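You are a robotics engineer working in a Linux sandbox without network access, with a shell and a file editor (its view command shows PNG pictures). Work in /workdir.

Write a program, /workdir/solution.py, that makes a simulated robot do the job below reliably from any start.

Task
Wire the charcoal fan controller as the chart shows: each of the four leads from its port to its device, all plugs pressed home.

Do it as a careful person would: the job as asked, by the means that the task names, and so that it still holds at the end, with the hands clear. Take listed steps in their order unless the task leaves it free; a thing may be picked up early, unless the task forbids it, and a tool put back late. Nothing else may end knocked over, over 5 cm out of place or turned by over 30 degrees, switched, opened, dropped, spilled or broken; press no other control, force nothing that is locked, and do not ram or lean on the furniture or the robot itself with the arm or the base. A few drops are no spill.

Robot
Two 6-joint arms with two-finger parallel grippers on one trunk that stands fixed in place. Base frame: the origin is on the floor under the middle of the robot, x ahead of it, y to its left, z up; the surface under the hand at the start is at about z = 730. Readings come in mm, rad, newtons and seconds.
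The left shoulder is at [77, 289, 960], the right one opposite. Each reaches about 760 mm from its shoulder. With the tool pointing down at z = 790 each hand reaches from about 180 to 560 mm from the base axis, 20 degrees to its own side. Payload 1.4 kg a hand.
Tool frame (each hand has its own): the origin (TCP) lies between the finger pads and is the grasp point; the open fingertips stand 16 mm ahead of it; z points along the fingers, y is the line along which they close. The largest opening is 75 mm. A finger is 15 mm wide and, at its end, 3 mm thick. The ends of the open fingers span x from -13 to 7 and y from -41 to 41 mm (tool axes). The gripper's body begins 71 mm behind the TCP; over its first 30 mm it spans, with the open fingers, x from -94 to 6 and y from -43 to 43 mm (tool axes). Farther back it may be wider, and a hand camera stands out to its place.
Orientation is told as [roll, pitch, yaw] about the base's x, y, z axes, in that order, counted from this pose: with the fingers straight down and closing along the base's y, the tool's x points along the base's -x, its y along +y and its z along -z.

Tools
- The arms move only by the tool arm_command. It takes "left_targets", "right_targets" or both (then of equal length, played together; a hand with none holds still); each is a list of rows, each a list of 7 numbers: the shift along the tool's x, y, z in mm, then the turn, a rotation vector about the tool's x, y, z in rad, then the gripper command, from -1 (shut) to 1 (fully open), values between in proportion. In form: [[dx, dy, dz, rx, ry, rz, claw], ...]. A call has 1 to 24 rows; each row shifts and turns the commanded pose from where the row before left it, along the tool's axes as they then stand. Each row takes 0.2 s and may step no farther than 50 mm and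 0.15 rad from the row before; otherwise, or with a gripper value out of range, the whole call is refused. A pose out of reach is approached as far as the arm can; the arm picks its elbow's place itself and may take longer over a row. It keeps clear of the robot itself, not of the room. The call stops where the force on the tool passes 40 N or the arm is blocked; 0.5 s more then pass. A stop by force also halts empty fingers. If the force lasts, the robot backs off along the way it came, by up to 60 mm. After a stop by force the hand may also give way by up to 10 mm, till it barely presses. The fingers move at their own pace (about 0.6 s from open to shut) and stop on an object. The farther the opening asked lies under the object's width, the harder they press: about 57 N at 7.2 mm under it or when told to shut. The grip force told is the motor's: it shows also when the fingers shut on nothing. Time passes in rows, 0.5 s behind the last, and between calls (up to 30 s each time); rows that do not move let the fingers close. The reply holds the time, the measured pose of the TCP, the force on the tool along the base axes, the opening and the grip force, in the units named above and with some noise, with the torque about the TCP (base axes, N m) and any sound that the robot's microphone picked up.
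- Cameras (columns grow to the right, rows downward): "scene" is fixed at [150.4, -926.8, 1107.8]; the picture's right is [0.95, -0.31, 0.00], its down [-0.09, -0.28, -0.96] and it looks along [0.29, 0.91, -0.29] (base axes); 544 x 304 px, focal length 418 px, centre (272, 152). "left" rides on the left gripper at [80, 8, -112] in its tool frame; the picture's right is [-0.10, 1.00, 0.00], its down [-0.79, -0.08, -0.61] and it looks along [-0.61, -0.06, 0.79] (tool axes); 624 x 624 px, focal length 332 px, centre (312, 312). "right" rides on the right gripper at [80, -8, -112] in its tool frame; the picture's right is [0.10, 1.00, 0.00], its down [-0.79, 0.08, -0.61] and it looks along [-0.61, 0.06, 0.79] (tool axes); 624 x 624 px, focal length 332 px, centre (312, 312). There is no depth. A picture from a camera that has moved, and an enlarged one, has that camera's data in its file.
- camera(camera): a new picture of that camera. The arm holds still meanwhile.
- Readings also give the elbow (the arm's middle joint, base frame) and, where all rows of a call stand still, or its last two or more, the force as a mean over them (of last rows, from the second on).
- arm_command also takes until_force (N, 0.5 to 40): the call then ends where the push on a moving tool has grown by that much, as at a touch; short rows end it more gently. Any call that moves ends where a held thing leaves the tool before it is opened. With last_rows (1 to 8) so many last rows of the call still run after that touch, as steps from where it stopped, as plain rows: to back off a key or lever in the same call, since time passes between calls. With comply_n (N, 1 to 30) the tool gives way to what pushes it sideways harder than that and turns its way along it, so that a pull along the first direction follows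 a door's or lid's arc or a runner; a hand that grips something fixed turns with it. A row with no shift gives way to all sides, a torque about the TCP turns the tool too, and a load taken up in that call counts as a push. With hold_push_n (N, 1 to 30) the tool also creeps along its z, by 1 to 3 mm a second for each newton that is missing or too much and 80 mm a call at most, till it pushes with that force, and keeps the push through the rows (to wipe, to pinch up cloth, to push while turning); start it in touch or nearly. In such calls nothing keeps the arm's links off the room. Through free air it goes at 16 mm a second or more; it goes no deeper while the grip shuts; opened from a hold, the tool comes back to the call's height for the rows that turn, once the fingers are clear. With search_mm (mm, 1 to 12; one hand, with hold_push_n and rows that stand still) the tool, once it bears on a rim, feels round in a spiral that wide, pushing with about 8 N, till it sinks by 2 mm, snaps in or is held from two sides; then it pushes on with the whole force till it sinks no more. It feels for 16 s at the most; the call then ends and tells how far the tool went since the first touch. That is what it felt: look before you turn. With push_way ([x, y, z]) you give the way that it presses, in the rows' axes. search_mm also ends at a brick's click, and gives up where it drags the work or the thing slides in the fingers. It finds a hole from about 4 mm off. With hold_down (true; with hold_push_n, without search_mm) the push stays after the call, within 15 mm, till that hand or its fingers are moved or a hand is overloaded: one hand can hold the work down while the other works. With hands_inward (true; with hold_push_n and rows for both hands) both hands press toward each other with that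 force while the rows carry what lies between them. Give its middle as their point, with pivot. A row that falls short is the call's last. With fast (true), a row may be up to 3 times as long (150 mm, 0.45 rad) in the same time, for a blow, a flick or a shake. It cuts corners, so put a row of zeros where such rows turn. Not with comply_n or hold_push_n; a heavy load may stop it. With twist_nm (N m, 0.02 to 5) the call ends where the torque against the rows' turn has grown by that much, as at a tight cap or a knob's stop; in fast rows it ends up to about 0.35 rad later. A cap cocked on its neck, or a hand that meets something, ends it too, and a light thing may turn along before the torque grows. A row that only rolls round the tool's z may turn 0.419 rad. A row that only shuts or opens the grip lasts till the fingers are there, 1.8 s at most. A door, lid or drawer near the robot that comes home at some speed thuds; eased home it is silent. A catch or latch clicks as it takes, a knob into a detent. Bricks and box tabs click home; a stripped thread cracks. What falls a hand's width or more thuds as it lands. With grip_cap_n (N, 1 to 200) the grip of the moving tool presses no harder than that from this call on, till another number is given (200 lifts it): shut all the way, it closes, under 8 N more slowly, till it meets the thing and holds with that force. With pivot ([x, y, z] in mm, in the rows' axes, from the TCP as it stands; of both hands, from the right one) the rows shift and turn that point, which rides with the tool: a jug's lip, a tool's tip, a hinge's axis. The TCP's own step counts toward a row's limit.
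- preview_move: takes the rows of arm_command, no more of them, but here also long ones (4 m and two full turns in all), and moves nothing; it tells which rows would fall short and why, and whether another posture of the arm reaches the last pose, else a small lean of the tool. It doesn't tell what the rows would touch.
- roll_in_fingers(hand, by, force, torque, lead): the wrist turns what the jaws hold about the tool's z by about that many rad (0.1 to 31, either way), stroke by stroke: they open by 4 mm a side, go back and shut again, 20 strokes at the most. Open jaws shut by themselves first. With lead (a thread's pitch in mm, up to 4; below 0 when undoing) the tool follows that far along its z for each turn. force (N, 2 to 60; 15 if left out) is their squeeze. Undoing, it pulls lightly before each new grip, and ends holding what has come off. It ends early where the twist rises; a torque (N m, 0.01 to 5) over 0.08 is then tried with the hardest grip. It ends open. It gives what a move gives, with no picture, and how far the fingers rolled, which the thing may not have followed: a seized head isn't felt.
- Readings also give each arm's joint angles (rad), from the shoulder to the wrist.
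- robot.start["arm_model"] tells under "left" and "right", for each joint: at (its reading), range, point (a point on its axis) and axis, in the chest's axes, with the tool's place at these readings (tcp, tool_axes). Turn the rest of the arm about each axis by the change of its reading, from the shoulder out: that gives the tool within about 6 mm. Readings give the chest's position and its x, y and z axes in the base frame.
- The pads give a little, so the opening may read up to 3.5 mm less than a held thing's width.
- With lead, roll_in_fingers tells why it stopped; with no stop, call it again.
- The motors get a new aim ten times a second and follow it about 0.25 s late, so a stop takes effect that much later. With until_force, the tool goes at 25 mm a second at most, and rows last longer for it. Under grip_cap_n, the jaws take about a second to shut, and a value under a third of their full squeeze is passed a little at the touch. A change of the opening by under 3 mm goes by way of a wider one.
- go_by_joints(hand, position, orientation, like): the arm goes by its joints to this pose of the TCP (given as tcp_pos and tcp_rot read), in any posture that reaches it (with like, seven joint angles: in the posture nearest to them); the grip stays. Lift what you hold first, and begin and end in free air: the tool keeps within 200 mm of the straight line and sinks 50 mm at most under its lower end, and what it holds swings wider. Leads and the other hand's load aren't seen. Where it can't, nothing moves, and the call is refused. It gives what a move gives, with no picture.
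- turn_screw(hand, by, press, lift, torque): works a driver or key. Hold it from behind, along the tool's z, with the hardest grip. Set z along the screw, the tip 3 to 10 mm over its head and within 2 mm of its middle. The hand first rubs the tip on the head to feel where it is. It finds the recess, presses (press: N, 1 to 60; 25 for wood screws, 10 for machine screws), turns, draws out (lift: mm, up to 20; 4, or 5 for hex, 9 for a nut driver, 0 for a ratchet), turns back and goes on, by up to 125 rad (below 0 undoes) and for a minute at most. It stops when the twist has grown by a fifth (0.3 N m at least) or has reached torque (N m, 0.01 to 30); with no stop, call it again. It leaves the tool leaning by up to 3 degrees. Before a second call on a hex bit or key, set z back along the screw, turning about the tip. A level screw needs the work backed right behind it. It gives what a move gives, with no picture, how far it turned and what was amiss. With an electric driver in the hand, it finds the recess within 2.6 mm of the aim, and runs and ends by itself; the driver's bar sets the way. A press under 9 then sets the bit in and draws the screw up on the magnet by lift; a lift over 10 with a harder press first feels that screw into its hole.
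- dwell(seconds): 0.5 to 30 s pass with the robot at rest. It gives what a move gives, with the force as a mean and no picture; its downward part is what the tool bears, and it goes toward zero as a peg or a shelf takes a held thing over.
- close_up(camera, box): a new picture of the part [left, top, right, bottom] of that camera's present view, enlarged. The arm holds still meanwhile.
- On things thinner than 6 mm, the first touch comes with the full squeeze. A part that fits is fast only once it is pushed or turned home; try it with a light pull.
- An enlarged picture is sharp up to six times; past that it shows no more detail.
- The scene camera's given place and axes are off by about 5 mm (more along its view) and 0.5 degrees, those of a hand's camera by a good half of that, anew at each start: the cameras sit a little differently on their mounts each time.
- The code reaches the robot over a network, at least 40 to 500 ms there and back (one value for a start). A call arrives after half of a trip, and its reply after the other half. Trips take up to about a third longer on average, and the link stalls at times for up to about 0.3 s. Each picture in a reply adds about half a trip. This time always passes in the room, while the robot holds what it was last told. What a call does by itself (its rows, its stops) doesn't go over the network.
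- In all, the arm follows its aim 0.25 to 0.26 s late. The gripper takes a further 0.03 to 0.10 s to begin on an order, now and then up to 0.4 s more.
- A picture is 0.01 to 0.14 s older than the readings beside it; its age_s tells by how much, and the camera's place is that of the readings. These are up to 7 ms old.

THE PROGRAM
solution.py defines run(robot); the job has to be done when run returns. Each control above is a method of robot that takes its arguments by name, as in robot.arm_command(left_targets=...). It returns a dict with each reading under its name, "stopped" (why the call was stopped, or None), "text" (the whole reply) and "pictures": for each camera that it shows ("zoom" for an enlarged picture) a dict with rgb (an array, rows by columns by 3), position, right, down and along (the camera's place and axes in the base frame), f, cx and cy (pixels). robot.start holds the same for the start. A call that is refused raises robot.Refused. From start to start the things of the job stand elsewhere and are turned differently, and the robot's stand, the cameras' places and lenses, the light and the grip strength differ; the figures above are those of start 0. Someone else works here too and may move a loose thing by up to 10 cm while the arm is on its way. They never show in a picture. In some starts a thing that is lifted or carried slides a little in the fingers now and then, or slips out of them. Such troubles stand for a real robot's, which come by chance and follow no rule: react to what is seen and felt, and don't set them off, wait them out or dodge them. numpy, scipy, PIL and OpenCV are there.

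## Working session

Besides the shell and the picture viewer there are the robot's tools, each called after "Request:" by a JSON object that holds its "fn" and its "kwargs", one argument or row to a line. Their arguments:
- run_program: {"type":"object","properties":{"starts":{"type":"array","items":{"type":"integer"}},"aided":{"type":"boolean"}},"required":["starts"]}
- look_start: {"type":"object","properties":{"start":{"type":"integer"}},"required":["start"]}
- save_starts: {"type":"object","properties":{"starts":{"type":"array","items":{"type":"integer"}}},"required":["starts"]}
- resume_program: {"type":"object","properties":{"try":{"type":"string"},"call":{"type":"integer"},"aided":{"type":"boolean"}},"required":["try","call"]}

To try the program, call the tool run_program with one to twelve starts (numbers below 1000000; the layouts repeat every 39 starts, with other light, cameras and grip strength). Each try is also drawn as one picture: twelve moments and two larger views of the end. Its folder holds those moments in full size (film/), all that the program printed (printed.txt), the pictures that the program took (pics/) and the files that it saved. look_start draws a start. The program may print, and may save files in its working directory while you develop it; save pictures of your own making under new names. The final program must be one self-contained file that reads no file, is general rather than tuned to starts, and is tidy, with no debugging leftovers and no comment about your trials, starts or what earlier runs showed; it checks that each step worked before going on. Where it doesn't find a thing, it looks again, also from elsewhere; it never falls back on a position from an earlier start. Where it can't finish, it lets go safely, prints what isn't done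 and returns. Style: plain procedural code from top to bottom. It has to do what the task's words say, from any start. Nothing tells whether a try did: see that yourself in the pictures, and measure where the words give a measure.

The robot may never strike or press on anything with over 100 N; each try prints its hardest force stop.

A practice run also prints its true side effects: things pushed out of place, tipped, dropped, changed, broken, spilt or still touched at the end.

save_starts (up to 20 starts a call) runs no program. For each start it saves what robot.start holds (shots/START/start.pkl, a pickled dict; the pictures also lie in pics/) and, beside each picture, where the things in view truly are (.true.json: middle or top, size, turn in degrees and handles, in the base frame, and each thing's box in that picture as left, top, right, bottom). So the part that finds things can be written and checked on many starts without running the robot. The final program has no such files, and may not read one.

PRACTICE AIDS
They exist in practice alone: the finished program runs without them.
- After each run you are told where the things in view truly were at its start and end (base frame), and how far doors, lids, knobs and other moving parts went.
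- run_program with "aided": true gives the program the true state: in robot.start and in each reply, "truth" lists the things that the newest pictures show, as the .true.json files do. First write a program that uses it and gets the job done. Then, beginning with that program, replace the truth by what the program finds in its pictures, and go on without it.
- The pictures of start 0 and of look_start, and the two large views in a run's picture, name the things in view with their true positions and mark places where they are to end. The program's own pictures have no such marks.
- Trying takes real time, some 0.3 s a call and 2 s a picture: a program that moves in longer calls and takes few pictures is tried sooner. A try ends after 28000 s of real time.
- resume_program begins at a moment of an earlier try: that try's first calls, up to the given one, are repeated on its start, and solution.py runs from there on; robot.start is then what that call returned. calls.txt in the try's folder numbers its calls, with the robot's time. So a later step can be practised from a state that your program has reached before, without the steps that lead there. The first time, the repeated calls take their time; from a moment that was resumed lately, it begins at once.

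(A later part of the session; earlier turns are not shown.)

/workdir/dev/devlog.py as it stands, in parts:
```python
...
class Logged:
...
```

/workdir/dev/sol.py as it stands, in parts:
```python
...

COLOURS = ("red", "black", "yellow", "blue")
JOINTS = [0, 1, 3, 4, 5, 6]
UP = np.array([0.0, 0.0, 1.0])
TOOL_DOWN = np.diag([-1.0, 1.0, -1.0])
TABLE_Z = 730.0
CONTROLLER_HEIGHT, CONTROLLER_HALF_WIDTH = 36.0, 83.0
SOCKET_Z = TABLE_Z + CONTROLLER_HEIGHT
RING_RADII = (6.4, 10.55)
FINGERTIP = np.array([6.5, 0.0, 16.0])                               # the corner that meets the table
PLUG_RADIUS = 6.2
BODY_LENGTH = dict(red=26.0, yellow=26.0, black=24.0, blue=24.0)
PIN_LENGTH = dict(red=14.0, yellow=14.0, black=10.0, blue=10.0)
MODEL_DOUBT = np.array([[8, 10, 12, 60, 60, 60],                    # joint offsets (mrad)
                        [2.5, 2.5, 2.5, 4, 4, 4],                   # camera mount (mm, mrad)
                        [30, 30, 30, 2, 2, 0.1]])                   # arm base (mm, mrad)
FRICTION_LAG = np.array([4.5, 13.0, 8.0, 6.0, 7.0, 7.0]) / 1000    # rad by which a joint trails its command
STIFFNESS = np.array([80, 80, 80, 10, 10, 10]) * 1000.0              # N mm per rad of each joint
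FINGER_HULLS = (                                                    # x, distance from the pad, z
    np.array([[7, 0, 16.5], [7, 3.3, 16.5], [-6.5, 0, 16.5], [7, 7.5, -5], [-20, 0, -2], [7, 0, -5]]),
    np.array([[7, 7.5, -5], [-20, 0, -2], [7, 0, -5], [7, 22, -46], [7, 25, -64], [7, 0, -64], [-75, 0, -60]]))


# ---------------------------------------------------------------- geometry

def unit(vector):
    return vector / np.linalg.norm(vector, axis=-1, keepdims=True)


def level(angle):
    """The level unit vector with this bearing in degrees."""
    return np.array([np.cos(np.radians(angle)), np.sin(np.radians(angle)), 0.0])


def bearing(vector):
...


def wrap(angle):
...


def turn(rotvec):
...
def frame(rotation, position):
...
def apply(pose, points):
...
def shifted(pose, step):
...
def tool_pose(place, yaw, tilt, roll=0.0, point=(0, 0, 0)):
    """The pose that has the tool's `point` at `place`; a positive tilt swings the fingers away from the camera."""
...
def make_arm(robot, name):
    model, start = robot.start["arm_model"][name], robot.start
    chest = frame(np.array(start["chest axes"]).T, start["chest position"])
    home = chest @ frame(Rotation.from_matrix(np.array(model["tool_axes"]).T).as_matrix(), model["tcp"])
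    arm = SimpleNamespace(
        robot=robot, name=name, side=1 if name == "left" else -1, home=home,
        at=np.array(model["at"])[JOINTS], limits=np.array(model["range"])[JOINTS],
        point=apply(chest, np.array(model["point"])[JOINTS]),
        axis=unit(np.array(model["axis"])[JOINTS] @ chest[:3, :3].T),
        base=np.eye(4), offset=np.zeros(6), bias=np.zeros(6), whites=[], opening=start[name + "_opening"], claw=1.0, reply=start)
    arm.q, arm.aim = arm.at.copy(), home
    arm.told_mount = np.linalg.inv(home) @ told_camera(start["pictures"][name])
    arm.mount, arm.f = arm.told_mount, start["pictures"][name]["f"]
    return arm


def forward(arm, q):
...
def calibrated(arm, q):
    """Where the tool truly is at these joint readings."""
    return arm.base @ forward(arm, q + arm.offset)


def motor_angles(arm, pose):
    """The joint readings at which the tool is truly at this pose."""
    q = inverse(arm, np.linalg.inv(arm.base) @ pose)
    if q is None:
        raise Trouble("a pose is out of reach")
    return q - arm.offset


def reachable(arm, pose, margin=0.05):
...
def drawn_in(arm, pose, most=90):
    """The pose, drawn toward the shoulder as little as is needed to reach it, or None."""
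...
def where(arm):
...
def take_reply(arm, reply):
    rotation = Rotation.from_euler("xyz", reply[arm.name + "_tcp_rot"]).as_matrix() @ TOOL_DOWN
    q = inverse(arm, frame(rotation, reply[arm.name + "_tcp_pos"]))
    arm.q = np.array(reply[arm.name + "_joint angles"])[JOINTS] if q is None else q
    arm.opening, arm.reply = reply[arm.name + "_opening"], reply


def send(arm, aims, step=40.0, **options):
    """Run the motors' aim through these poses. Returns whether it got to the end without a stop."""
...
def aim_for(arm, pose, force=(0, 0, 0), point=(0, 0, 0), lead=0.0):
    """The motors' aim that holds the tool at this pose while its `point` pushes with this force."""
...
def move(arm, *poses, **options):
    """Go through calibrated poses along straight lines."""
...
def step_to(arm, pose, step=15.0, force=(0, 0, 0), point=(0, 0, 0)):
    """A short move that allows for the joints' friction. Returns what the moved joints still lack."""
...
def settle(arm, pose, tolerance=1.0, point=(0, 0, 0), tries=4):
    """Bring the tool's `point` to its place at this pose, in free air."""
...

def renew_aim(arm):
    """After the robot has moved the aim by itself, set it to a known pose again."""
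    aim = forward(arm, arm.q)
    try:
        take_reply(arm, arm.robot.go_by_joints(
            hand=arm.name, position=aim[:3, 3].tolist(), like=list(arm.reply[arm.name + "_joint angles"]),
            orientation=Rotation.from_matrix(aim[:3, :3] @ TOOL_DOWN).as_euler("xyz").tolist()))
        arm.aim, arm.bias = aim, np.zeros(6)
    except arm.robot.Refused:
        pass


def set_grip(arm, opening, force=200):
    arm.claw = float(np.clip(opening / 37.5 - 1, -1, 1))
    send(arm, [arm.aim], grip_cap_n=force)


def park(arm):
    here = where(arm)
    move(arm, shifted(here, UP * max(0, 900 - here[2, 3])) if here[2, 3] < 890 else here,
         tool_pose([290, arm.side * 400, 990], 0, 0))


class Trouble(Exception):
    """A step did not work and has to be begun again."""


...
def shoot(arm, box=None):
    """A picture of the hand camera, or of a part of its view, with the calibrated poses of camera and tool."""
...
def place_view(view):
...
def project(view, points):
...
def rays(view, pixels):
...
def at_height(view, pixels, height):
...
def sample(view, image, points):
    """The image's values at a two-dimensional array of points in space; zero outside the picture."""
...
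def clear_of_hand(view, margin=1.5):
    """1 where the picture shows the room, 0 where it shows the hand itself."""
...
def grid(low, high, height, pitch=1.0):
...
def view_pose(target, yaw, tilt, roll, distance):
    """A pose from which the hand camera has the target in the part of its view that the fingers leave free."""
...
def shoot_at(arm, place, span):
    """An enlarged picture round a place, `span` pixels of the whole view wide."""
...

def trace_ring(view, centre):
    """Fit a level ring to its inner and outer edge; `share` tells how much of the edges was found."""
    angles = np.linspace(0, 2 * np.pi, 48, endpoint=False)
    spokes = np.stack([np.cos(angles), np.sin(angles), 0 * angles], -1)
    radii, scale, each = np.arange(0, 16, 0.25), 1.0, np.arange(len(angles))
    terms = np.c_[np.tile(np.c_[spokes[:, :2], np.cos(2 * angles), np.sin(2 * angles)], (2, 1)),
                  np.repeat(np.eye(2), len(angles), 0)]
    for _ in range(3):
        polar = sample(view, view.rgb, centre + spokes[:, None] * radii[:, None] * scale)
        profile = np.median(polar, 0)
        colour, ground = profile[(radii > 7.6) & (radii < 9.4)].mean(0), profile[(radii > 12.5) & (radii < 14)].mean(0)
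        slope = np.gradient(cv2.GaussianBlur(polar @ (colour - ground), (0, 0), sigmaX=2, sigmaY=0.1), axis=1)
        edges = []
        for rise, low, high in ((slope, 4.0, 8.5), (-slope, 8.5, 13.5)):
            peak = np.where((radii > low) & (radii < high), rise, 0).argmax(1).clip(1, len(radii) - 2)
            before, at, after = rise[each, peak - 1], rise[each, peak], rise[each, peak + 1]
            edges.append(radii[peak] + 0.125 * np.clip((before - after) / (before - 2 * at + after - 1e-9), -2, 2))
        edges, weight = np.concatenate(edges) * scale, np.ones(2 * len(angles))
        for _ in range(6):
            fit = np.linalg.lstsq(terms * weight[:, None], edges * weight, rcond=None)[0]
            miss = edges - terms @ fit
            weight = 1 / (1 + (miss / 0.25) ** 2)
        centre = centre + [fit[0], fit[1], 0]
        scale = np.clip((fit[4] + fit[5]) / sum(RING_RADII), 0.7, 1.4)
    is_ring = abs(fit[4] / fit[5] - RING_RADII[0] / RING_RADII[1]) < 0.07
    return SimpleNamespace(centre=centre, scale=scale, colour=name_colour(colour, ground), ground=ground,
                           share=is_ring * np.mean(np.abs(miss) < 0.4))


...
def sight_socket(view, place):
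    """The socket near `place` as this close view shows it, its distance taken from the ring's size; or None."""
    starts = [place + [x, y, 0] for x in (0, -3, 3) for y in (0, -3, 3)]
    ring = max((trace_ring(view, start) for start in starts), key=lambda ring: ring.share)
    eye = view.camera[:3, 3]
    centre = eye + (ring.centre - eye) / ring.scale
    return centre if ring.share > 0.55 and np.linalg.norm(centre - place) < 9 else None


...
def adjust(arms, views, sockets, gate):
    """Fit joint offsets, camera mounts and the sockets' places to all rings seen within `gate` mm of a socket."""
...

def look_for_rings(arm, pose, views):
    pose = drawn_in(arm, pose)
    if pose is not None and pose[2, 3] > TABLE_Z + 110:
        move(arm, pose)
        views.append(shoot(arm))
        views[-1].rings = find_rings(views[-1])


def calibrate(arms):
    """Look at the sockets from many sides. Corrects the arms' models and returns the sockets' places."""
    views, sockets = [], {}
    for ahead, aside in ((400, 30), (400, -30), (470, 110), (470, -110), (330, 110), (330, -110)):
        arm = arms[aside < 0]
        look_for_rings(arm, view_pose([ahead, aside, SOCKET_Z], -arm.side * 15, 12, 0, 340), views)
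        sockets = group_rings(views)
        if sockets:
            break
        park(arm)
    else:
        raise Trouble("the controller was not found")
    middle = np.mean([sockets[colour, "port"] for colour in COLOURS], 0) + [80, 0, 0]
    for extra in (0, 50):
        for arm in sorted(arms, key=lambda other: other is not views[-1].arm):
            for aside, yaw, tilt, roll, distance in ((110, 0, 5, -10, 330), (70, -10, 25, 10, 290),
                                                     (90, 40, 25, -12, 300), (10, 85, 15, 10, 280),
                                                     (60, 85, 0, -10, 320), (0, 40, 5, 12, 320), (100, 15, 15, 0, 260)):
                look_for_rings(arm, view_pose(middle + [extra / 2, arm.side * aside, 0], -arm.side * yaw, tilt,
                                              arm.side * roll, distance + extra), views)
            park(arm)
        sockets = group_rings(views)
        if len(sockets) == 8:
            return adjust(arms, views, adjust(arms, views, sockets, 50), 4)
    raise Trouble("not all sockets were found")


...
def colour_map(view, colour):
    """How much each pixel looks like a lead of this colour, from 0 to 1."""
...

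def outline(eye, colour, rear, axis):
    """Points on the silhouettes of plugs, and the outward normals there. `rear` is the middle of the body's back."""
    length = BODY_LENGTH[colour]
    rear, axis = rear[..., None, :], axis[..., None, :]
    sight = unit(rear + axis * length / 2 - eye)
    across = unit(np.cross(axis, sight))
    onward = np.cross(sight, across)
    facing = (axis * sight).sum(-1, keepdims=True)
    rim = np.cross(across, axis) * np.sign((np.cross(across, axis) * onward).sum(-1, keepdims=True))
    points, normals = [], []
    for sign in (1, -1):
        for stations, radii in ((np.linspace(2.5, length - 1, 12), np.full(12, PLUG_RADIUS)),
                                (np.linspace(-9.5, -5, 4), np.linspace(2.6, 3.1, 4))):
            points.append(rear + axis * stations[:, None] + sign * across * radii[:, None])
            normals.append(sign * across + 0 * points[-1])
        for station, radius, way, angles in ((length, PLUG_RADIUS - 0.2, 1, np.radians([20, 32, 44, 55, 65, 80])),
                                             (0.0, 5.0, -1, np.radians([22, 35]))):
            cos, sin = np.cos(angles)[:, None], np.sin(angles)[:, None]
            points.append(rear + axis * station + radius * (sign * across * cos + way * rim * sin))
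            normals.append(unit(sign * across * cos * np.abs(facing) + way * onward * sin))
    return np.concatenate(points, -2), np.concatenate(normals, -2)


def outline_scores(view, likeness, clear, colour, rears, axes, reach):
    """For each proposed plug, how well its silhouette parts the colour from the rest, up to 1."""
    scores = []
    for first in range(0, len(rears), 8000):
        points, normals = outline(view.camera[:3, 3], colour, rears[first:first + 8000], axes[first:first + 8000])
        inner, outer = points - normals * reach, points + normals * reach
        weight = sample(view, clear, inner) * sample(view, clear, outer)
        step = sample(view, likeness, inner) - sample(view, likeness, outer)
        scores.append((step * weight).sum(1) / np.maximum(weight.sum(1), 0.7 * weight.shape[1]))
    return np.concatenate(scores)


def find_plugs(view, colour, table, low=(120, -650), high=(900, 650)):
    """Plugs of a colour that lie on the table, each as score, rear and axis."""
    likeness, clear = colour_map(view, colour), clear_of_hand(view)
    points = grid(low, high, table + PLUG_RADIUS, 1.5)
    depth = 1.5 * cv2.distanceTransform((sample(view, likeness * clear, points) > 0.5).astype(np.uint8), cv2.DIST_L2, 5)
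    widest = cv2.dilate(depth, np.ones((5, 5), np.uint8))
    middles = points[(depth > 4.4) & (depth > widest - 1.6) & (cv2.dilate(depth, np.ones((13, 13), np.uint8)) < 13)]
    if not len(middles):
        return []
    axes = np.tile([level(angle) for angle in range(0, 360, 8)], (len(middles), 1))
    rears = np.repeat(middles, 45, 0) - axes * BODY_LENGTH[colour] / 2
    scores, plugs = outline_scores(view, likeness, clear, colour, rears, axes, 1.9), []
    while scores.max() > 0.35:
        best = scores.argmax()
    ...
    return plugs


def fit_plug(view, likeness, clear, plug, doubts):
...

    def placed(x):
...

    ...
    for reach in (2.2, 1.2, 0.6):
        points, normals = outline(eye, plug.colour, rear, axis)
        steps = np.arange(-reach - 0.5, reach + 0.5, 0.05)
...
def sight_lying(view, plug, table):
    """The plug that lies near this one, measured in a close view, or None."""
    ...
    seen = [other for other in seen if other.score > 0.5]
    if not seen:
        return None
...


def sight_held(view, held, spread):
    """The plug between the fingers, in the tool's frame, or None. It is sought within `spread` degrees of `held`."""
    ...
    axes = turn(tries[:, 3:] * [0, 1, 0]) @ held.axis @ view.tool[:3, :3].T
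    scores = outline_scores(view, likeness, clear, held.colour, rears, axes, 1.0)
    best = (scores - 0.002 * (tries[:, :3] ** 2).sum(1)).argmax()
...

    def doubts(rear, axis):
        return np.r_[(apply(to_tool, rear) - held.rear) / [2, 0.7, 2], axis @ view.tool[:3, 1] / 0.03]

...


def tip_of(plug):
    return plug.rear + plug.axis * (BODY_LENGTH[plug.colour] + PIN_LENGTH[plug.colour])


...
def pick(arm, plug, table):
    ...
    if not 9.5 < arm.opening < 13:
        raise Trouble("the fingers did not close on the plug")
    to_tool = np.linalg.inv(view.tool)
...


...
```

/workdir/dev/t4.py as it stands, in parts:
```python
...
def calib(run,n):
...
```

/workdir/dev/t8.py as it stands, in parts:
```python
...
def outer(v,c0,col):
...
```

```bash
cd /workdir; mv src/f_hand.py dev/old_hand.py; python - <<'E'
def sub(f,pairs):
    s=open(f).read()
    for a,b in pairs:
        assert a in s,(f,a)
        s=s.replace(a,b)
    open(f,'w').write(s)
s=open('src/a_head.py').read()
s=s[:s.index('COLOURS =')]+'''COLOURS = ("red", "black", "yellow", "blue")
JOINTS = [0, 1, 3, 4, 5, 6]
UP = np.array([0.0, 0.0, 1.0])
TOOL_DOWN = np.diag([-1.0, 1.0, -1.0])
TABLE_Z, TRAVEL_HEIGHT = 730.0, 150.0

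# The parts. Boxes are (near, far, right, left), counted from the row of ports or from the device's socket.
CONTROLLER_BOX, CONTROLLER_HEIGHT = (-27, 83, -83, 83), 36.0
DEVICE_BOXES = dict(red=[(-20, 46, -20, 20), (46, 146, -4, 4)], yellow=[(-20, 46, -20, 20), (46, 106, -4, 4)],
                    black=[(-28, 112, -44, 42)], blue=[(-18, 20, -22, 22), (12, 140, -52, 48)])
SOCKET_Z = TABLE_Z + CONTROLLER_HEIGHT
RING_RADII = (6.4, 10.55)
PLUG_RADIUS, BODY_LENGTH, BOOT_LENGTH, CABLE_RADIUS, LEAD_LENGTH = 6.27, 26.5, 9.5, 1.8, 530.0
PIN_LENGTH = dict(red=14.0, yellow=14.0, black=10.0, blue=10.0)

# The arms and hands.
MODEL_DOUBT = np.array([[8, 10, 12, 60, 60, 60],                    # joint offsets (mrad)
                        [2.5, 2.5, 2.5, 4, 4, 4],                   # camera mount (mm, mrad)
                        [30, 30, 30, 2, 2, 0.1]])                   # arm base (mm, mrad)
FRICTION_LAG = np.array([4.5, 13.0, 8.0, 6.0, 7.0, 7.0]) / 1000     # rad by which a joint trails its command
STIFFNESS = np.array([80, 80, 80, 10, 10, 10]) * 1000.0             # N mm per rad of each joint
FINGERTIP = np.array([6.5, 0.0, 16.0])                              # the corner that meets the table
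FINGER_HULLS = (                                                    # x, distance from the pad, z
    np.array([[7, 0, 16.5], [7, 3.3, 16.5], [-6.5, 0, 16.5], [7, 7.5, -5], [-20, 0, -2], [7, 0, -5]]),
    np.array([[7, 7.5, -5], [-20, 0, -2], [7, 0, -5], [7, 22, -46], [7, 25, -64], [7, 0, -64], [-75, 0, -60]]))


class Trouble(Exception):
    """A step did not work and has to be begun again."""
'''
open('src/a_head.py','w').write(s)
s=open('src/b_kin.py').read(); s=s[:s.index('\n\nclass Trouble')]; open('src/b_kin.py','w').write(s)
sub('src/b_kin.py',[
("base=np.eye(4), offset=np.zeros(6), bias=np.zeros(6), whites=[], opening=start[name + \"_opening\"], claw=1.0, reply=start)",
 "base=np.eye(4), fingers=np.eye(4), offset=np.zeros(6), bias=np.zeros(6), whites=[],\n        opening=start[name + \"_opening\"], claw=1.0, reply=start, heard=\"\")"),
("return arm.base @ forward(arm, q + arm.offset)","return arm.base @ forward(arm, q + arm.offset) @ arm.fingers"),
("np.linalg.inv(arm.base) @ pose)","np.linalg.inv(arm.base) @ pose @ np.linalg.inv(arm.fingers))"),
("    arm.opening, arm.reply = reply[arm.name + \"_opening\"], reply\n","    arm.opening, arm.reply = reply[arm.name + \"_opening\"], reply\n    arm.heard += str(reply.get(\"heard\") or \"\")\n"),
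("[290, arm.side * 400, 990]","[290, arm.side * 400, 990]"),
])
s=open('src/b_kin.py').read(); a=s.index('def renew_aim'); b=s.index('def set_grip'); s=s[:a]+s[b:]
a=s.index('def park'); s=s[:a]+'''def travel(arm, pose, step=40.0):
    """Go to a pose by way of a height that clears the equipment."""
    ends = [drawn_in(arm, shifted(end, UP * max(0, TABLE_Z + TRAVEL_HEIGHT - end[2, 3]))) for end in (where(arm), pose)]
    move(arm, *[end for end in ends if end is not None], pose, step=step)


def park(arm):
    travel(arm, tool_pose([290, arm.side * 400, 990], 0, 0))
'''
open('src/b_kin.py','w').write(s)
open('src/c_pic.py','a').write('''

def look_at(arm, target, distance, yaw):
    """Bring the hand camera to look at a place, as steeply as the arm's reach allows. Returns whether it could."""
    for tilt in (-10, 0, 10, 20, 30):
        pose = view_pose(target, yaw, tilt, 0, distance)
        pose = drawn_in(arm, pose, 90 if tilt == 30 else 15)
        if pose is not None and pose[0, 3] > 230:
            travel(arm, pose)
            return True
    return False
''')
sub('src/d_ring.py',[
('''def trace_ring(view, centre):
    """Fit a level ring to its inner and outer edge; `share` tells how much of the edges was found."""''',
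'''def trace_ring(view, centre, roundness=0.0):
    """Fit a level ring to its two edges; `share` tells how much of them was found, `roundness` holds it in shape."""'''),
('''                  np.repeat(np.eye(2), len(angles), 0)]
''','''                  np.repeat(np.eye(2), len(angles), 0)]
    shape = roundness * np.array([[0, 0, 1, 0, 0, 0], [0, 0, 0, 1, 0, 0], [0, 0, 0, 0, 1, -np.divide(*RING_RADII)]])
'''),
("np.linalg.lstsq(terms * weight[:, None], edges * weight, rcond=None)[0]","np.linalg.lstsq(np.r_[terms * weight[:, None], shape], np.r_[edges * weight, 0, 0, 0], rcond=None)[0]"),
("(trace_ring(view, start) for start in starts)","(trace_ring(view, start, 20.0) for start in starts)"),
("def look_for_rings(",'''def find_fingers(arm, views):
    """Shift the tool's frame to where the hand camera shows the fingertips."""
    light = np.percentile([view.rgb.mean(-1) for view in views], 80, axis=0).astype(np.float32)
    eye = SimpleNamespace(camera=arm.mount, f=views[0].f, centre=views[0].centre)
    terms, gaps = [0.05 * np.eye(3)], [np.zeros(3)]
    for sign in (1, -1):
        tip = np.array([7, sign * (views[0].opening / 2 + 1.6), 16.5])
        corner = np.round(project(eye, tip)).astype(int) - 18
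        patch = cv2.resize(light[corner[1]:corner[1] + 36, corner[0]:corner[0] + 36], None, fx=4, fy=4)
        rows, columns = np.nonzero(patch < (np.median(patch[:16]) + np.percentile(patch, 3)) / 2)
        if len(rows) and rows.min() > 0:
            ray = rays(eye, corner + (np.array([columns[rows < rows.min() + 8].mean(), rows.min()]) - 1.5) / 4)
            terms.append(np.eye(3) - np.outer(ray, ray))
            gaps.append(terms[-1] @ (arm.mount[:3, 3] - tip))
    arm.fingers = frame(np.eye(3), np.linalg.lstsq(np.concatenate(terms), np.concatenate(gaps), rcond=None)[0])
    arm.mount = np.linalg.inv(arm.fingers) @ arm.mount


def look_for_rings('''),
("            return adjust(arms, views, adjust(arms, views, sockets, 50), 4)\n",
"""            sockets = adjust(arms, views, adjust(arms, views, sockets, 50), 4)
            for arm in arms:
                find_fingers(arm, [view for view in views if view.arm is arm])
            return sockets
"""),
])
sub('src/e_plug.py',[
("def outline(eye, colour, rear, axis):","def outline(eye, rear, axis):"),
("    length = BODY_LENGTH[colour]\n",""),("axis * length / 2","axis * BODY_LENGTH / 2"),
("(np.linspace(2.5, length - 1, 12), np.full(12, PLUG_RADIUS))","(np.linspace(2.5, BODY_LENGTH - 1, 12), np.full(12, PLUG_RADIUS))"),
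("(np.linspace(-9.5, -5, 4), np.linspace(2.6, 3.1, 4))","(np.linspace(-8.5, -4.5, 4), np.linspace(2.9, 3.4, 4))"),
("((length, PLUG_RADIUS - 0.2, 1, np.radians([20, 32, 44, 55, 65, 80])),\n                                             (0.0, 5.0, -1, np.radians([22, 35]))):",
 "((BODY_LENGTH, PLUG_RADIUS - 0.1, 1, np.radians([20, 32, 44, 55, 65, 80])),\n                                             (0.0, 5.3, -1, np.radians([22, 35])),\n                                             (-BOOT_LENGTH, 2.75, -1, np.radians([30, 38]))):"),
("def outline_scores(view, likeness, clear, colour, rears, axes, reach):","def outline_scores(view, likeness, clear, rears, axes, reach):"),
("view.camera[:3, 3], colour, rears","view.camera[:3, 3], rears"),
("BODY_LENGTH[colour] / 2","BODY_LENGTH / 2"),("likeness, clear, colour, rears","likeness, clear, rears"),
("outline(eye, plug.colour, ","outline(eye, "),("likeness, clear, held.colour, rears","likeness, clear, rears"),
("[2, 0.7, 2]","[4, 0.7, 4]"),("BODY_LENGTH[plug.colour] + PIN","BODY_LENGTH + PIN"),
("table, low=(120, -650), high=(900, 650)):","table, low, high):"),
])
open('src/e_plug.py','a').write('''

def bare_table(view, points):
    """Which of these points show nothing but the table's wood, which is taken to fill most of them."""
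    rgb = sample(view, cv2.GaussianBlur(view.rgb, (0, 0), 0.7 if view.f < 600 else 1.5), points) + 3
    seen = sample(view, clear_of_hand(view), points) > 0.5
    light, tint = rgb.sum(-1), rgb / rgb.sum(-1, keepdims=True)
    warm = seen & (tint[..., 0] > tint[..., 2] + 0.08)
    if not warm.any():
        return warm
    return seen & (np.linalg.norm(tint - np.median(tint[warm], 0), axis=-1) < 0.06) & (light > 0.4 * np.median(light[warm]))


def disc(diameter):
    return cv2.getStructuringElement(cv2.MORPH_ELLIPSE, (diameter, diameter))


def finger_room(view, plug):
    """How far from the plug's axis the nearest other thing lies at the place where the fingers are to close."""
    along, aside = np.meshgrid(np.arange(-60, 60, 0.75), np.arange(-60, 60, 0.75))
    points = plug.rear - 2 * UP + along[..., None] * plug.axis + aside[..., None] * np.cross(UP, plug.axis)
    taken = cv2.morphologyEx((~bare_table(view, points)).astype(np.uint8), cv2.MORPH_OPEN, disc(3)) > 0
    return np.abs(aside[taken & (along > -8) & (along < 14) & (np.abs(aside) > 10)]).min(initial=60)


def map_cable(view, colour, table, centre, start=None):
    """A plan of the table round `centre`: its points, this colour's cable, the distance to everything else,
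    and the length of cable from the point `start`."""
    points = grid(centre[:2] - 330, centre[:2] + 330, table + CABLE_RADIUS, 1.5)
    own = (sample(view, colour_map(view, colour) * clear_of_hand(view), points) > 0.35).astype(np.uint8)
    cable = own & (1 - cv2.dilate(cv2.morphologyEx(own, cv2.MORPH_OPEN, disc(7)), disc(5)))
    lead = cv2.dilate(own & (1 - cv2.dilate(cv2.morphologyEx(own, cv2.MORPH_OPEN, disc(15)), disc(9))), disc(5))
    taken = cv2.morphologyEx((~bare_table(view, points)).astype(np.uint8) & (1 - lead), cv2.MORPH_OPEN, np.ones((2, 2)))
    length = np.full(own.shape, np.inf)
    if start is not None:
        track, reached = cv2.dilate(lead, disc(3)), (np.linalg.norm(points - start, axis=-1) < 9).astype(np.uint8)
        for count in range(200):
            length[(reached > 0) & np.isinf(length)] = 9 + 1.5 * count
            reached = cv2.dilate(reached, disc(3) if count % 2 else np.ones((3, 3))) & track
    return SimpleNamespace(points=points, cable=cable > 0, length=length,
                           room=1.5 * cv2.distanceTransform(1 - taken, cv2.DIST_L2, 5))


def cable_piece(plan, place):
    """Middle and direction of the cable round a place, or None where it is not one straight strand."""
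    near = plan.points[plan.cable]
    near = near[np.linalg.norm(near - place, axis=1) < 14]
    if len(near) < 15:
        return None
    _, spread, axes = np.linalg.svd((near - near.mean(0)) / np.sqrt(len(near)), full_matrices=False)
    return (near.mean(0), axes[0]) if spread[0] > 6 and spread[1] < 2.2 else None
''')
E
cat > src/f_bench.py <<'E'


# ---------------------------------------------------------------- the equipment as obstacles

def make_bench(sockets):
    """The equipment's frame: its origin on the table under the row of ports, x toward the devices."""
    ports = np.array([sockets[colour, "port"] for colour in COLOURS])
    ahead = unit(np.cross(ports[0] - ports[3], UP))
    ahead *= np.sign((sockets["red", "device"] - ports[0]) @ ahead)
    pose = frame(np.array([ahead, np.cross(UP, ahead), UP]).T, ports.mean(0) - UP * CONTROLLER_HEIGHT)
    return SimpleNamespace(sockets=sockets, pose=pose, ahead=ahead, left=pose[:3, 1], table=pose[2, 3], seated=set())


def on_bench(bench, points):
    return apply(np.linalg.inv(bench.pose), points)


def hand_points(opening):
    """Points that fill the fingers and the space between them, the gripper's body and the camera."""
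    points = [[x, y, z] for x in np.linspace(-94, 6, 7) for y in np.linspace(-43, 43, 7) for z in (-71, -101)]
    points += [[x, y, z] for x in (55, 80, 105) for y in (-30, -10, 10, 30) for z in (-95, -115, -135)]
    for z in np.r_[16.5:-20:-5, -25:-65:-8]:
        far = np.interp(z, [-62, -3, 16.5], [-76, -20, -6.5])
        half = opening / 2 + np.interp(z, [-62, -46, -3, 16.5], [25, 22, 7.5, 3.3])
        points += [[x, y, z] for x in np.linspace(far, 7, 5) for y in np.linspace(-half, half, 7)]
    return np.array(points)


def hand_fits(arm, bench, pose, opening, margin=5.0, controller=True):
    """Whether the arm reaches this pose with the hand clear of the boxes, the seated plugs and the robot's bases."""
    solids = [(*CONTROLLER_BOX, CONTROLLER_HEIGHT)] if controller else []
    for (colour, end), socket in bench.sockets.items():
        x, y, top = on_bench(bench, socket)
        if end == "device":
            solids += [(x + near, x + far, y + right, y + left, top) for near, far, right, left in DEVICE_BOXES[colour]]
        if (colour, end) in bench.seated:
            solids.append((x - 7, x + 7, y - 7, y + 7, top + BODY_LENGTH + BOOT_LENGTH + 12))
    points = apply(pose, hand_points(opening))
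    x, y, z = on_bench(bench, points).T[..., None]
    near, far, right, left, top = np.array(solids).T
    gaps = np.maximum([np.maximum(near - x, x - far), np.maximum(right - y, y - left), z - top], 0)
    from_base = np.hypot(points[:, 0] - arm.point[0, 0], np.abs(points[:, 1]) - abs(arm.point[0, 1]))
    return bool(np.linalg.norm(gaps, axis=0).min() > margin and from_base.min() > 100 and points[:, 0].min() > 90
                and reachable(arm, pose, 0.08))


def azimuth(arm, place):
    return bearing(place - arm.point[0])
E
cat > src/g_pick.py <<'E'


# ---------------------------------------------------------------- taking a plug from the table

def grip_point(tilt, radius):
    """Where in the tool the axis of a lying plug or cable belongs when the fingertips touch the table."""
    x = 1.5 if radius == PLUG_RADIUS else 4.5
    return np.array([x, 0, 16 - (radius - (6.5 - x) * np.sin(np.radians(tilt))) / np.cos(np.radians(tilt))])


def grasp_pose(place, axis, tilt, radius=PLUG_RADIUS):
    return tool_pose(place, bearing(axis), tilt, point=grip_point(tilt, radius))


def grasp_tilt(arm, bench, place, axis, tilts, radius=PLUG_RADIUS):
    """The first of these tilts at which the hand can grasp a thing that lies here, or None.
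    Places beyond the devices are left alone, because the chart stands there."""
    if on_bench(bench, place)[0] > 268 or abs(wrap(bearing(axis) - azimuth(arm, place))) > 110:
        return None
    for tilt in tilts:
        pose = grasp_pose(place, axis, tilt, radius)
        if hand_fits(arm, bench, pose, 22) and reachable(arm, shifted(pose, UP * 70), 0.08):
            return tilt
    return None


def touch_down(arm, pose):
    """Lower the fingertips on to the table at this pose and leave them resting there."""
    move(arm, shifted(pose, UP * 15), step=20)
    settle(arm, shifted(pose, UP * 5), 1.5, tries=3)
    for depth in (5, 10, 15):
        step_to(arm, shifted(pose, -UP * depth), 6)
        if where(arm)[2, 3] > pose[2, 3] - depth + 3:
            break
    send(arm, [aim_for(arm, where(arm), -UP * 0.5, FINGERTIP)])


def survey(arm, bench, colour):
    """Look over the table for free plugs of this colour. Returns them, each with its view, and all views taken."""
    views = []
    for ahead, aside, yaw in ((200, 300, 0), (30, 280, 0), (170, 90, -45), (-30, 60, -60), (330, 280, -20), (150, -150, -50)):
        target = apply(bench.pose, [ahead, arm.side * aside, 0])
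        if not look_at(arm, target, 370, bearing(bench.ahead) + arm.side * yaw):
            continue
        view = shoot(arm)
        views.append(view)
        behind = [at_height(view, project(view, bench.sockets[colour, end] + UP * height), bench.table + PLUG_RADIUS)
                  for end in ("port", "device") for height in ((0, 15, 30) if (colour, end) in bench.seated else (0,))]
        plugs = [plug for plug in find_plugs(view, colour, bench.table, target[:2] - 330, target[:2] + 330)
                 if plug.score > 0.6 and np.linalg.norm(behind - plug.rear, axis=1).min() > 30]
        plugs = [plug for k, plug in enumerate(plugs)
                 if all(np.linalg.norm(middle_of(plug) - middle_of(other)) > 22 for other in plugs[:k])]
        note("survey", colour, [(round(float(p.score), 2), on_bench(bench, p.rear)[:2], round(bearing(p.axis))) for p in plugs])
        for plug in plugs:
            plug.view = view
            plug.plan = map_cable(view, colour, bench.table, target, plug.rear - plug.axis * BOOT_LENGTH)
        plugs = [plug for plug in plugs if (plug.plan.cable & (plug.plan.length < 60)).sum() > 20]
        if plugs:
            return plugs[:2], views
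    return [], views


def pick(arm, bench, plug, tilts):
    """Take a lying plug by its rear end. Returns it in the tool's frame, or None if the fingers have no room."""
    tilt = grasp_tilt(arm, bench, plug.rear, plug.axis, tilts)
    if tilt is None:
        return None
    arm.claw = claw_for(30)
    travel(arm, shifted(grasp_pose(plug.rear, plug.axis, tilt), UP * 70))
    view = shoot_at(arm, plug.rear, 220)
    plug = sight_lying(view, plug, bench.table)
    if plug is None:
        note("not seen")
        return None
    room, tilt = finger_room(view, plug), grasp_tilt(arm, bench, plug.rear, plug.axis, tilts)
    note("room", room, "tilt", tilt, on_bench(bench, plug.rear))
    if room < 14 or tilt is None:
        return None
    opening = min(30, 2 * room - 8)
    arm.claw = claw_for(opening if hand_fits(arm, bench, grasp_pose(plug.rear, plug.axis, tilt), opening) else 22)
    for _ in range(4):
        touch_down(arm, grasp_pose(plug.rear, plug.axis, tilt))
        view = shoot_at(arm, plug.rear, 130)
        plug = sight_lying(view, plug, apply(view.tool, FINGERTIP)[2]) or plug
        rear = apply(np.linalg.inv(view.tool), plug.rear)
        miss = rear - grip_point(tilt, PLUG_RADIUS)
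        note("down", miss, round(plug.score, 2), round(apply(view.tool, FINGERTIP)[2] - bench.table, 1))
        if abs(miss[0]) < 1.8 and abs(miss[1]) < 3.5:
            break
    set_grip(arm, 0, 10)
    if not 10 < arm.opening < 13:
        raise Trouble("the fingers did not close on the plug")
    move(arm, shifted(where(arm), UP * 20), step=10)
    set_grip(arm, 0)
    return SimpleNamespace(colour=plug.colour, rear=rear * [1, 0, 1], source=plug.rear,
                           axis=unit(plug.axis @ view.tool[:3, :3] * [1, 0, 1]))


def free_spot(arm, bench, plan, colour, behind, tilts):
    """The roomiest place on this arm's side to which a plug can be drawn by its cable, held `behind` mm from it."""
    anchors = [bench.sockets[key] for key in bench.seated if key[0] == colour]
    spots = []
    for ahead, aside in itertools.product(range(60, 221, 40), range(170, 421, 25)):
        spot = apply(bench.pose, [ahead, arm.side * aside, PLUG_RADIUS])
        cells = np.round(([spot + bench.ahead * step for step in range(-30, 60, 10)] - plan.points[0, 0])[:, :2] / 1.5)
        room = plan.room[tuple(np.clip(cells, 0, np.array(plan.room.shape) - 1).astype(int).T)].min()
        strain = sum(max(0, np.linalg.norm(spot - bench.ahead * behind - anchor) + behind + 130 - LEAD_LENGTH)
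                     for anchor in anchors)
        spots.append((min(room, 45) - strain - abs(ahead - 150) / 15 - abs(aside - 290) / 15, spot))
    for _, spot in sorted(spots, key=lambda entry: -entry[0]):
        if all(grasp_tilt(arm, bench, spot + bench.ahead * step, bench.ahead, tilts) is not None for step in (25, -behind)):
            return spot
    raise Trouble("there is no free place on the table")


def cable_grasps(arm, bench, plan, costs):
    """Places where the cable can be pinched, cheapest first, each as place, direction, tilt and length from the plug."""
    usable = plan.cable & (plan.room > 12) & np.isfinite(costs)
    order, tried = np.argsort(costs[usable]), np.zeros((0, 3))
    for point, length in zip(plan.points[usable][order], plan.length[usable][order]):
        if (np.linalg.norm(tried - point, axis=1) < 10).any():
            continue
        tried, piece = np.r_[tried, [point]], cable_piece(plan, point)
        if piece:
            place, axis = piece[0], piece[1] * np.sign(piece[1] @ (point - arm.point[0]))
            tilt = grasp_tilt(arm, bench, place, axis, (10, 20, 30), CABLE_RADIUS)
            if tilt is not None:
                yield place, axis, tilt, length


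def fetch(arm, bench, colour, plan, costs, tilts):
    """Pinch the cable and draw its plug to a free place within reach. Returns whether a cable was pinched."""
    for place, axis, tilt, behind in itertools.islice(cable_grasps(arm, bench, plan, costs), 3):
        behind = behind if np.isfinite(behind) else 120.0
        spot = free_spot(arm, bench, plan, colour, behind, tilts)
        note("fetch", on_bench(bench, place), round(bearing(axis)), tilt, behind, "to", on_bench(bench, spot))
        arm.claw = claw_for(22)
        travel(arm, shifted(grasp_pose(place, axis, tilt, CABLE_RADIUS), UP * 60))
        close = map_cable(shoot_at(arm, place, 220), colour, bench.table, place)
        strand = close.points[close.cable]
        gaps = np.linalg.norm(strand - place, axis=1)
        piece = cable_piece(close, strand[gaps.argmin()]) if gaps.min(initial=99) < 20 else None
        if piece is None:
            continue
        pose = grasp_pose(piece[0], piece[1] * np.sign(piece[1] @ axis), tilt, CABLE_RADIUS)
        if not hand_fits(arm, bench, pose, 22, 2):
            continue
        touch_down(arm, pose)
        set_grip(arm, 0, 20)
        note("pinched", arm.opening)
        if not 1.2 < arm.opening < 5:
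            set_grip(arm, 22)
            continue
        end = tool_pose(spot - bench.ahead * behind + UP * 18, bearing(bench.ahead), 20, point=FINGERTIP)
        lifted, turning = shifted(where(arm), UP * 25), drawn_in(arm, shifted(end, bench.ahead * 110), 120)
        between = [shifted(lifted, (turning - lifted)[:3, 3] * part) for part in np.linspace(0, 1, 8)]
        move(arm, lifted, step=12)
        if all(hand_fits(arm, bench, pose, 4) for pose in between):
            move(arm, turning, step=20)
        else:
            travel(arm, turning, 20)
        move(arm, end, shifted(end, -UP * 15), step=15)
        set_grip(arm, 22)
        move(arm, shifted(end, UP * 50), step=20)
        return True
    return False


def take_plug(arm, bench, colour, tilts, shift_first):
    """Find a free plug of this colour and take it, drawing it into the open first if it cannot be taken as it lies."""
    for attempt in range(5):
        plugs, views = survey(arm, bench, colour)
        plugs.sort(key=lambda plug: -min(finger_room(plug.view, plug), 22) + abs(on_bench(bench, plug.rear)[1]) / 100)
        if attempt or not shift_first:
            for plug in plugs:
                held = pick(arm, bench, plug, tilts)
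                if held:
                    return held
        if any(fetch(arm, bench, colour, plug.plan, np.abs(plug.plan.length - 45 - 20 * attempt)
                     - 2 * np.minimum(plug.plan.room, 20), tilts) for plug in plugs):
            continue
        middle = apply(bench.pose, [100, arm.side * 250, 0])
        for view in views:
            plan = map_cable(view, colour, bench.table, middle)
            distances = np.linalg.norm(plan.points - bench.sockets[colour, "device"], axis=-1)
            if fetch(arm, bench, colour, plan, np.abs(distances - 330 + 50 * attempt), tilts):
                break
    raise Trouble("no plug could be taken")


def put_down(arm, bench, held):
    """Set a held plug back on the table where it was taken."""
    pose = tool_pose(held.source, azimuth(arm, held.source), 25, point=held.rear)
    lowest = apply(pose, [FINGERTIP, tip_of(held)])[:, 2].min()
    travel(arm, drawn_in(arm, shifted(pose, UP * (bench.table + 8 - lowest))), 25)
E
cat > src/h_plug.py <<'E'


# ---------------------------------------------------------------- turning a plug upright and seating it

def leaning(colour, lean, rear):
    """A plug in the tool's frame that points straight down when the tool is tilted by `lean`."""
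    return SimpleNamespace(colour=colour, rear=np.array(rear, float),
                           axis=np.array([np.sin(np.radians(lean)), 0, np.cos(np.radians(lean))]))


def lean_of(held):
    return np.degrees(np.arctan2(held.axis[0], held.axis[2]))


def upright_pose(held, place, yaw):
    """The pose that has the held plug pointing straight down with its tip at `place`."""
    axes = tool_pose(place, yaw, lean_of(held))[:3, :3]
    axes = turn(np.cross(axes @ held.axis, -UP)) @ axes
    return frame(axes, place - axes @ tip_of(held))


def swivel_path(arm, bench, held, lean):
    """A wall of the controller, the way into it, and poses that swing the held plug round its pin till it lies flat."""
    near, _, _, half = CONTROLLER_BOX
    length = BODY_LENGTH + PIN_LENGTH[held.colour]
    for ahead, aside in ((58, half), (near, 60), (-5, half)):
        wall = apply(bench.pose, [ahead, arm.side * aside, CONTROLLER_HEIGHT])
        inward = bench.ahead if ahead == near else -arm.side * bench.left
        for first in np.minimum([50, 60], lean - lean_of(held) + 10):
            poses = []
            for part in np.linspace(1, 0, 9):
                sin, cos = np.sin(np.radians(first * part)), np.cos(np.radians(first * part))
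                rear = wall - inward * max(2 + length * sin, PLUG_RADIUS + 22 * sin) + UP * (19 + length * (cos - 1) + 3 * part)
                poses.append(tool_pose(rear, bearing(inward), lean + (lean_of(held) + first - lean) * part, point=held.rear))
            if all(hand_fits(arm, bench, pose, 12, controller=False) for pose in poses[::4] + [shifted(poses[0], UP * 50)]):
                return wall, inward, poses
    return None


def look_in_hand(arm, held, spread):
    return sight_held(shoot_at(arm, apply(where(arm), middle_of(held)), 140), held, spread)


def swivel(arm, bench, held, lean):
    """Push the loosely held plug against the controller's side, so that it swings round to `lean`, and measure it."""
    path = swivel_path(arm, bench, held, lean)
    if path is None:
        raise Trouble("no side of the controller is in reach")
    wall, inward, poses = path
    travel(arm, shifted(poses[0], UP * 8 - inward * 10), 30)
    settle(arm, shifted(poses[0], -inward * 8), 1.5, tries=2)
    set_grip(arm, 0, 3)
    note("grip", arm.reply[arm.name + "_finger_force"], on_bench(bench, wall), round(lean_of(held)), lean)
    step_to(arm, shifted(poses[0], inward * 4), 6)
    send(arm, [aim_for(arm, pose, inward * 1.5, held.rear) for pose in poses], 6)
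    swung = leaning(held.colour, lean - 8, (-2, 0, 7))
    for push in np.arange(2.1, 7, 0.6):
        gap = (wall - apply(where(arm), held.rear)) @ inward
        seen = look_in_hand(arm, swung, 24) if gap < PLUG_RADIUS + 6 else None
        note("push", round(push, 1), round(gap, 1), seen and (seen.rear, round(lean_of(seen), 1), round(seen.score, 2)))
        if gap < PLUG_RADIUS - 3 or (lean_of(seen) > lean - 4 if seen else gap < PLUG_RADIUS + 1):
            break
        send(arm, [aim_for(arm, poses[-1], inward * push, held.rear)], 6)
    set_grip(arm, 0)
    for back, up in ((20, 8), (60, 50), (100, 90)):
        move(arm, drawn_in(arm, shifted(poses[-1], UP * up - inward * back)), step=20)
        seen = look_in_hand(arm, leaning(held.colour, lean, swung.rear), 24)
        note("held", seen and (seen.rear, round(lean_of(seen), 1), round(seen.score, 2)))
        if seen and seen.score > 0.7 and lean - 12 < lean_of(seen) < 52:
            return seen
    raise Trouble("the plug did not swing round")


def socket_yaws(arm, bench, held, socket):
    """The hand's headings from which the held plug can be put into this socket, the best first."""
    yaws = bearing(bench.ahead) + arm.side * np.array([0, -25, 25, -50, 50, -75])
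    return [yaw for yaw in yaws if hand_fits(arm, bench, upright_pose(held, socket - UP * 12, yaw), 20, 3)
            and reachable(arm, upright_pose(held, socket + UP * 40, yaw))]


def look_at_pin(arm, held, socket):
    """The view, the held plug, measured anew if it shows well, and the socket or None."""
    view = shoot_at(arm, (socket + apply(where(arm), held.rear)) / 2, 170)
    seen = sight_held(view, held, 15)
    return view, seen if seen and seen.score > 0.75 else held, sight_socket(view, socket)


def press(arm, held, pose, *forces):
    """Push down along the plug that stands at this pose, with each force in turn. Returns its tip's height."""
    tip = tip_of(held)
    for force in forces:
        sunk = apply(pose, tip)[2] - apply(where(arm), tip)[2]
        if not send(arm, [aim_for(arm, shifted(pose, -UP * sunk), -UP * force, tip)], 8):
            raise Trouble("the arm was stopped: " + arm.reply["stopped"])
    return apply(where(arm), tip)[2]


def drive_home(arm, held, pose):
    """Press the plug in until it snaps, and try it with a light pull. Returns whether it holds."""
    arm.heard = ""
    for force in (17, 21, 25, 29, 33):
        press(arm, held, pose, force)
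        if "snap" in arm.heard:
            break
    home = press(arm, held, pose, 2)
    holds = "snap" in arm.heard and press(arm, held, pose, -4) < home + 4 and "pop" not in arm.heard
    note("home", force, arm.heard, holds, round(home - apply(pose, tip_of(held))[2], 1))
    press(arm, held, pose, *((0,) if holds else (-10, -18)))
    return holds


def insert(arm, bench, held, key):
    """Set the pin on its socket, feel whether it sinks, correct by the camera if not, and press it home."""
    for yaw in socket_yaws(arm, bench, held, bench.sockets[key]):
        travel(arm, upright_pose(held, bench.sockets[key] + UP * 22, yaw), 30)
        _, held, goal = look_at_pin(arm, held, bench.sockets[key])
        note("hover", round(yaw), None if goal is None else goal - bench.sockets[key])
        if goal is not None:
            break
    else:
        raise Trouble("the socket cannot be seen or reached")
    settle(arm, upright_pose(held, goal + UP * 6, yaw), 1.0, tip_of(held), 2)
    _, held, seen = look_at_pin(arm, held, goal)
    socket = goal = goal if seen is None else seen
    for attempt in range(12):
        if attempt % 2 == 0:
            settle(arm, upright_pose(held, goal + UP * 3.5, yaw), 0.6, tip_of(held))
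        step_to(arm, upright_pose(held, goal - UP * 2, yaw), 4, -UP * 2 * (attempt % 2), tip_of(held))
        pose = where(arm)
        depth = press(arm, held, pose, 4, 12) - goal[2]
        note("peck", attempt, (apply(pose, tip_of(held)) - goal) @ np.array([level(yaw), level(yaw + 90), UP]).T, round(depth, 1), held.rear, round(lean_of(held), 1))
        if depth < -4.8:
            if drive_home(arm, held, pose):
                return
            raise Trouble("the plug did not snap in")
        press(arm, held, pose, 3)
        view, held, seen = look_at_pin(arm, held, socket)
        socket, tip = socket if seen is None else seen, apply(view.tool, tip_of(held))
        goal = at_height(view, project(view, socket), tip[2])
        note("  miss", (tip - goal) @ np.array([level(yaw), level(yaw + 90), UP]).T, round(tip[2] - socket[2], 1), seen is not None)
        if np.linalg.norm(goal - socket) > 7:
            goal = socket
    raise Trouble("the pin did not find the hole")


def let_go(arm):
    """Open the fingers a little and draw them back from what they held."""
    set_grip(arm, 24)
    here = where(arm)
    move(arm, shifted(here, -here[:3, 2] * 35), shifted(here, UP * 60 - here[:3, 2] * 60), step=15)
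E
cat > src/i_job.py <<'E'


# ---------------------------------------------------------------- the job

def plan_grip(arm, bench, key):
    """The lean that the plug needs to reach this socket, and the tilts at which it may be taken for that."""
    for lean in (28, 34, 40):
        if len(socket_yaws(arm, bench, leaning(key[0], lean - 4, (-2, 0, 7)), bench.sockets[key])) > (lean < 40):
            break
    tilts = [tilt for tilt in (15, 22, 29, 35)
             if swivel_path(arm, bench, leaning(key[0], tilt - 92, grip_point(tilt, PLUG_RADIUS)), lean)]
    if not tilts:
        raise Trouble("no side of the controller is in reach")
    return lean, tilts


def connect(arm, bench, key):
    """Put a plug of the socket's colour into the socket, beginning again after any trouble."""
    for attempt in range(4):
        held = None
        try:
            lean, tilts = plan_grip(arm, bench, key)
            note("==", key, attempt, lean, tilts)
            held = take_plug(arm, bench, key[0], tilts, attempt == 2)
            held.__dict__.update(vars(swivel(arm, bench, held, lean)))
            insert(arm, bench, held, key)
            bench.seated.add(key)
            let_go(arm)
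            return
        except (Trouble, arm.robot.Refused) as trouble:
            print("%s %s: %s" % (*key, trouble))
            recover(arm, bench, held if key not in bench.seated else None)
        if key in bench.seated:
            return


def recover(arm, bench, held):
    """Set down what the hand holds and draw it clear."""
    try:
        if held and arm.opening > 8:
            put_down(arm, bench, held)
        let_go(arm)
    except (Trouble, arm.robot.Refused):
        set_grip(arm, 24)
        send(arm, [shifted(forward(arm, arm.q), UP * 60)], 15)


def run(robot):
    arms = [make_arm(robot, name) for name in ("left", "right")]
    for arm in arms:
        park(arm)
    bench = make_bench(calibrate(arms))
    note("bench", bench.pose[:3, 3], round(bearing(bench.ahead), 1), [arm.fingers[:3, 3] for arm in arms])
    aside = {key: on_bench(bench, socket)[1] for key, socket in bench.sockets.items()}
    arms.sort(key=lambda arm: -np.linalg.norm(bench.pose[:3, 3] - arm.point[0]))
    for _ in range(2):
        for end in ("device", "port"):
            for arm in arms:
                keys = [(colour, end) for colour in COLOURS
                        if aside[colour, "device"] * arm.side > 0 and (colour, end) not in bench.seated]
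                for key in sorted(keys, key=lambda key: aside[key] * arm.side * (1 if end == "port" else -1)):
                    connect(arm, bench, key)
                if keys:
                    park(arm)
    print("not done:", sorted(set(bench.sockets) - bench.seated))
E
python - <<'E'
s=open('/workdir/src/e_plug.py').read()
s=s.replace('def tip_of(plug):','def middle_of(plug):\n    return plug.rear + plug.axis * BODY_LENGTH / 2\n\n\ndef tip_of(plug):'); open('/workdir/src/e_plug.py','w').write(s)
s=open('/workdir/src/b_kin.py').read()
s=s.replace('''def set_grip(arm, opening, force=200):
    arm.claw = float(np.clip(opening / 37.5 - 1, -1, 1))''','''def claw_for(opening):
    return float(np.clip(opening / 37.5 - 1, -1, 1))


def set_grip(arm, opening, force=200):
    arm.claw = claw_for(opening)'''); open('/workdir/src/b_kin.py','w').write(s)
E
cat > dev/y1.py <<'E'
_run = run; _R = [None]; _F = open('notes.txt', 'w')
def note(*a):
    print(_R[0].n, *a, file=_F); _F.flush()
_mb = make_bench
def make_bench(s):
    b = _mb(s); _R.append(b); return b
def run(robot):
    robot = _R[0] = Logged(robot); t0 = time.time(); _run(robot); note('real', round(time.time() - t0))
E
cat > build.sh <<'E'
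#!/bin/bash
# build.sh [tail]  -> solution.py ; without a tail the note() lines are dropped
cd /workdir; cat src/*.py > dev/sol.py; echo -e "\n\ndef note(*a):\n    print(*a)" >> dev/sol.py
if [ -n "$1" ]; then cat src/*.py dev/devlog.py dev/$1.py > solution.py; else cat src/*.py | grep -v '^ *note(' > solution.py; fi
python -m py_compile solution.py
E
./build.sh y1; cd dev; cat > t11.py <<'E'
from t4 import *
arms,V,S=calib('020_start0',15)
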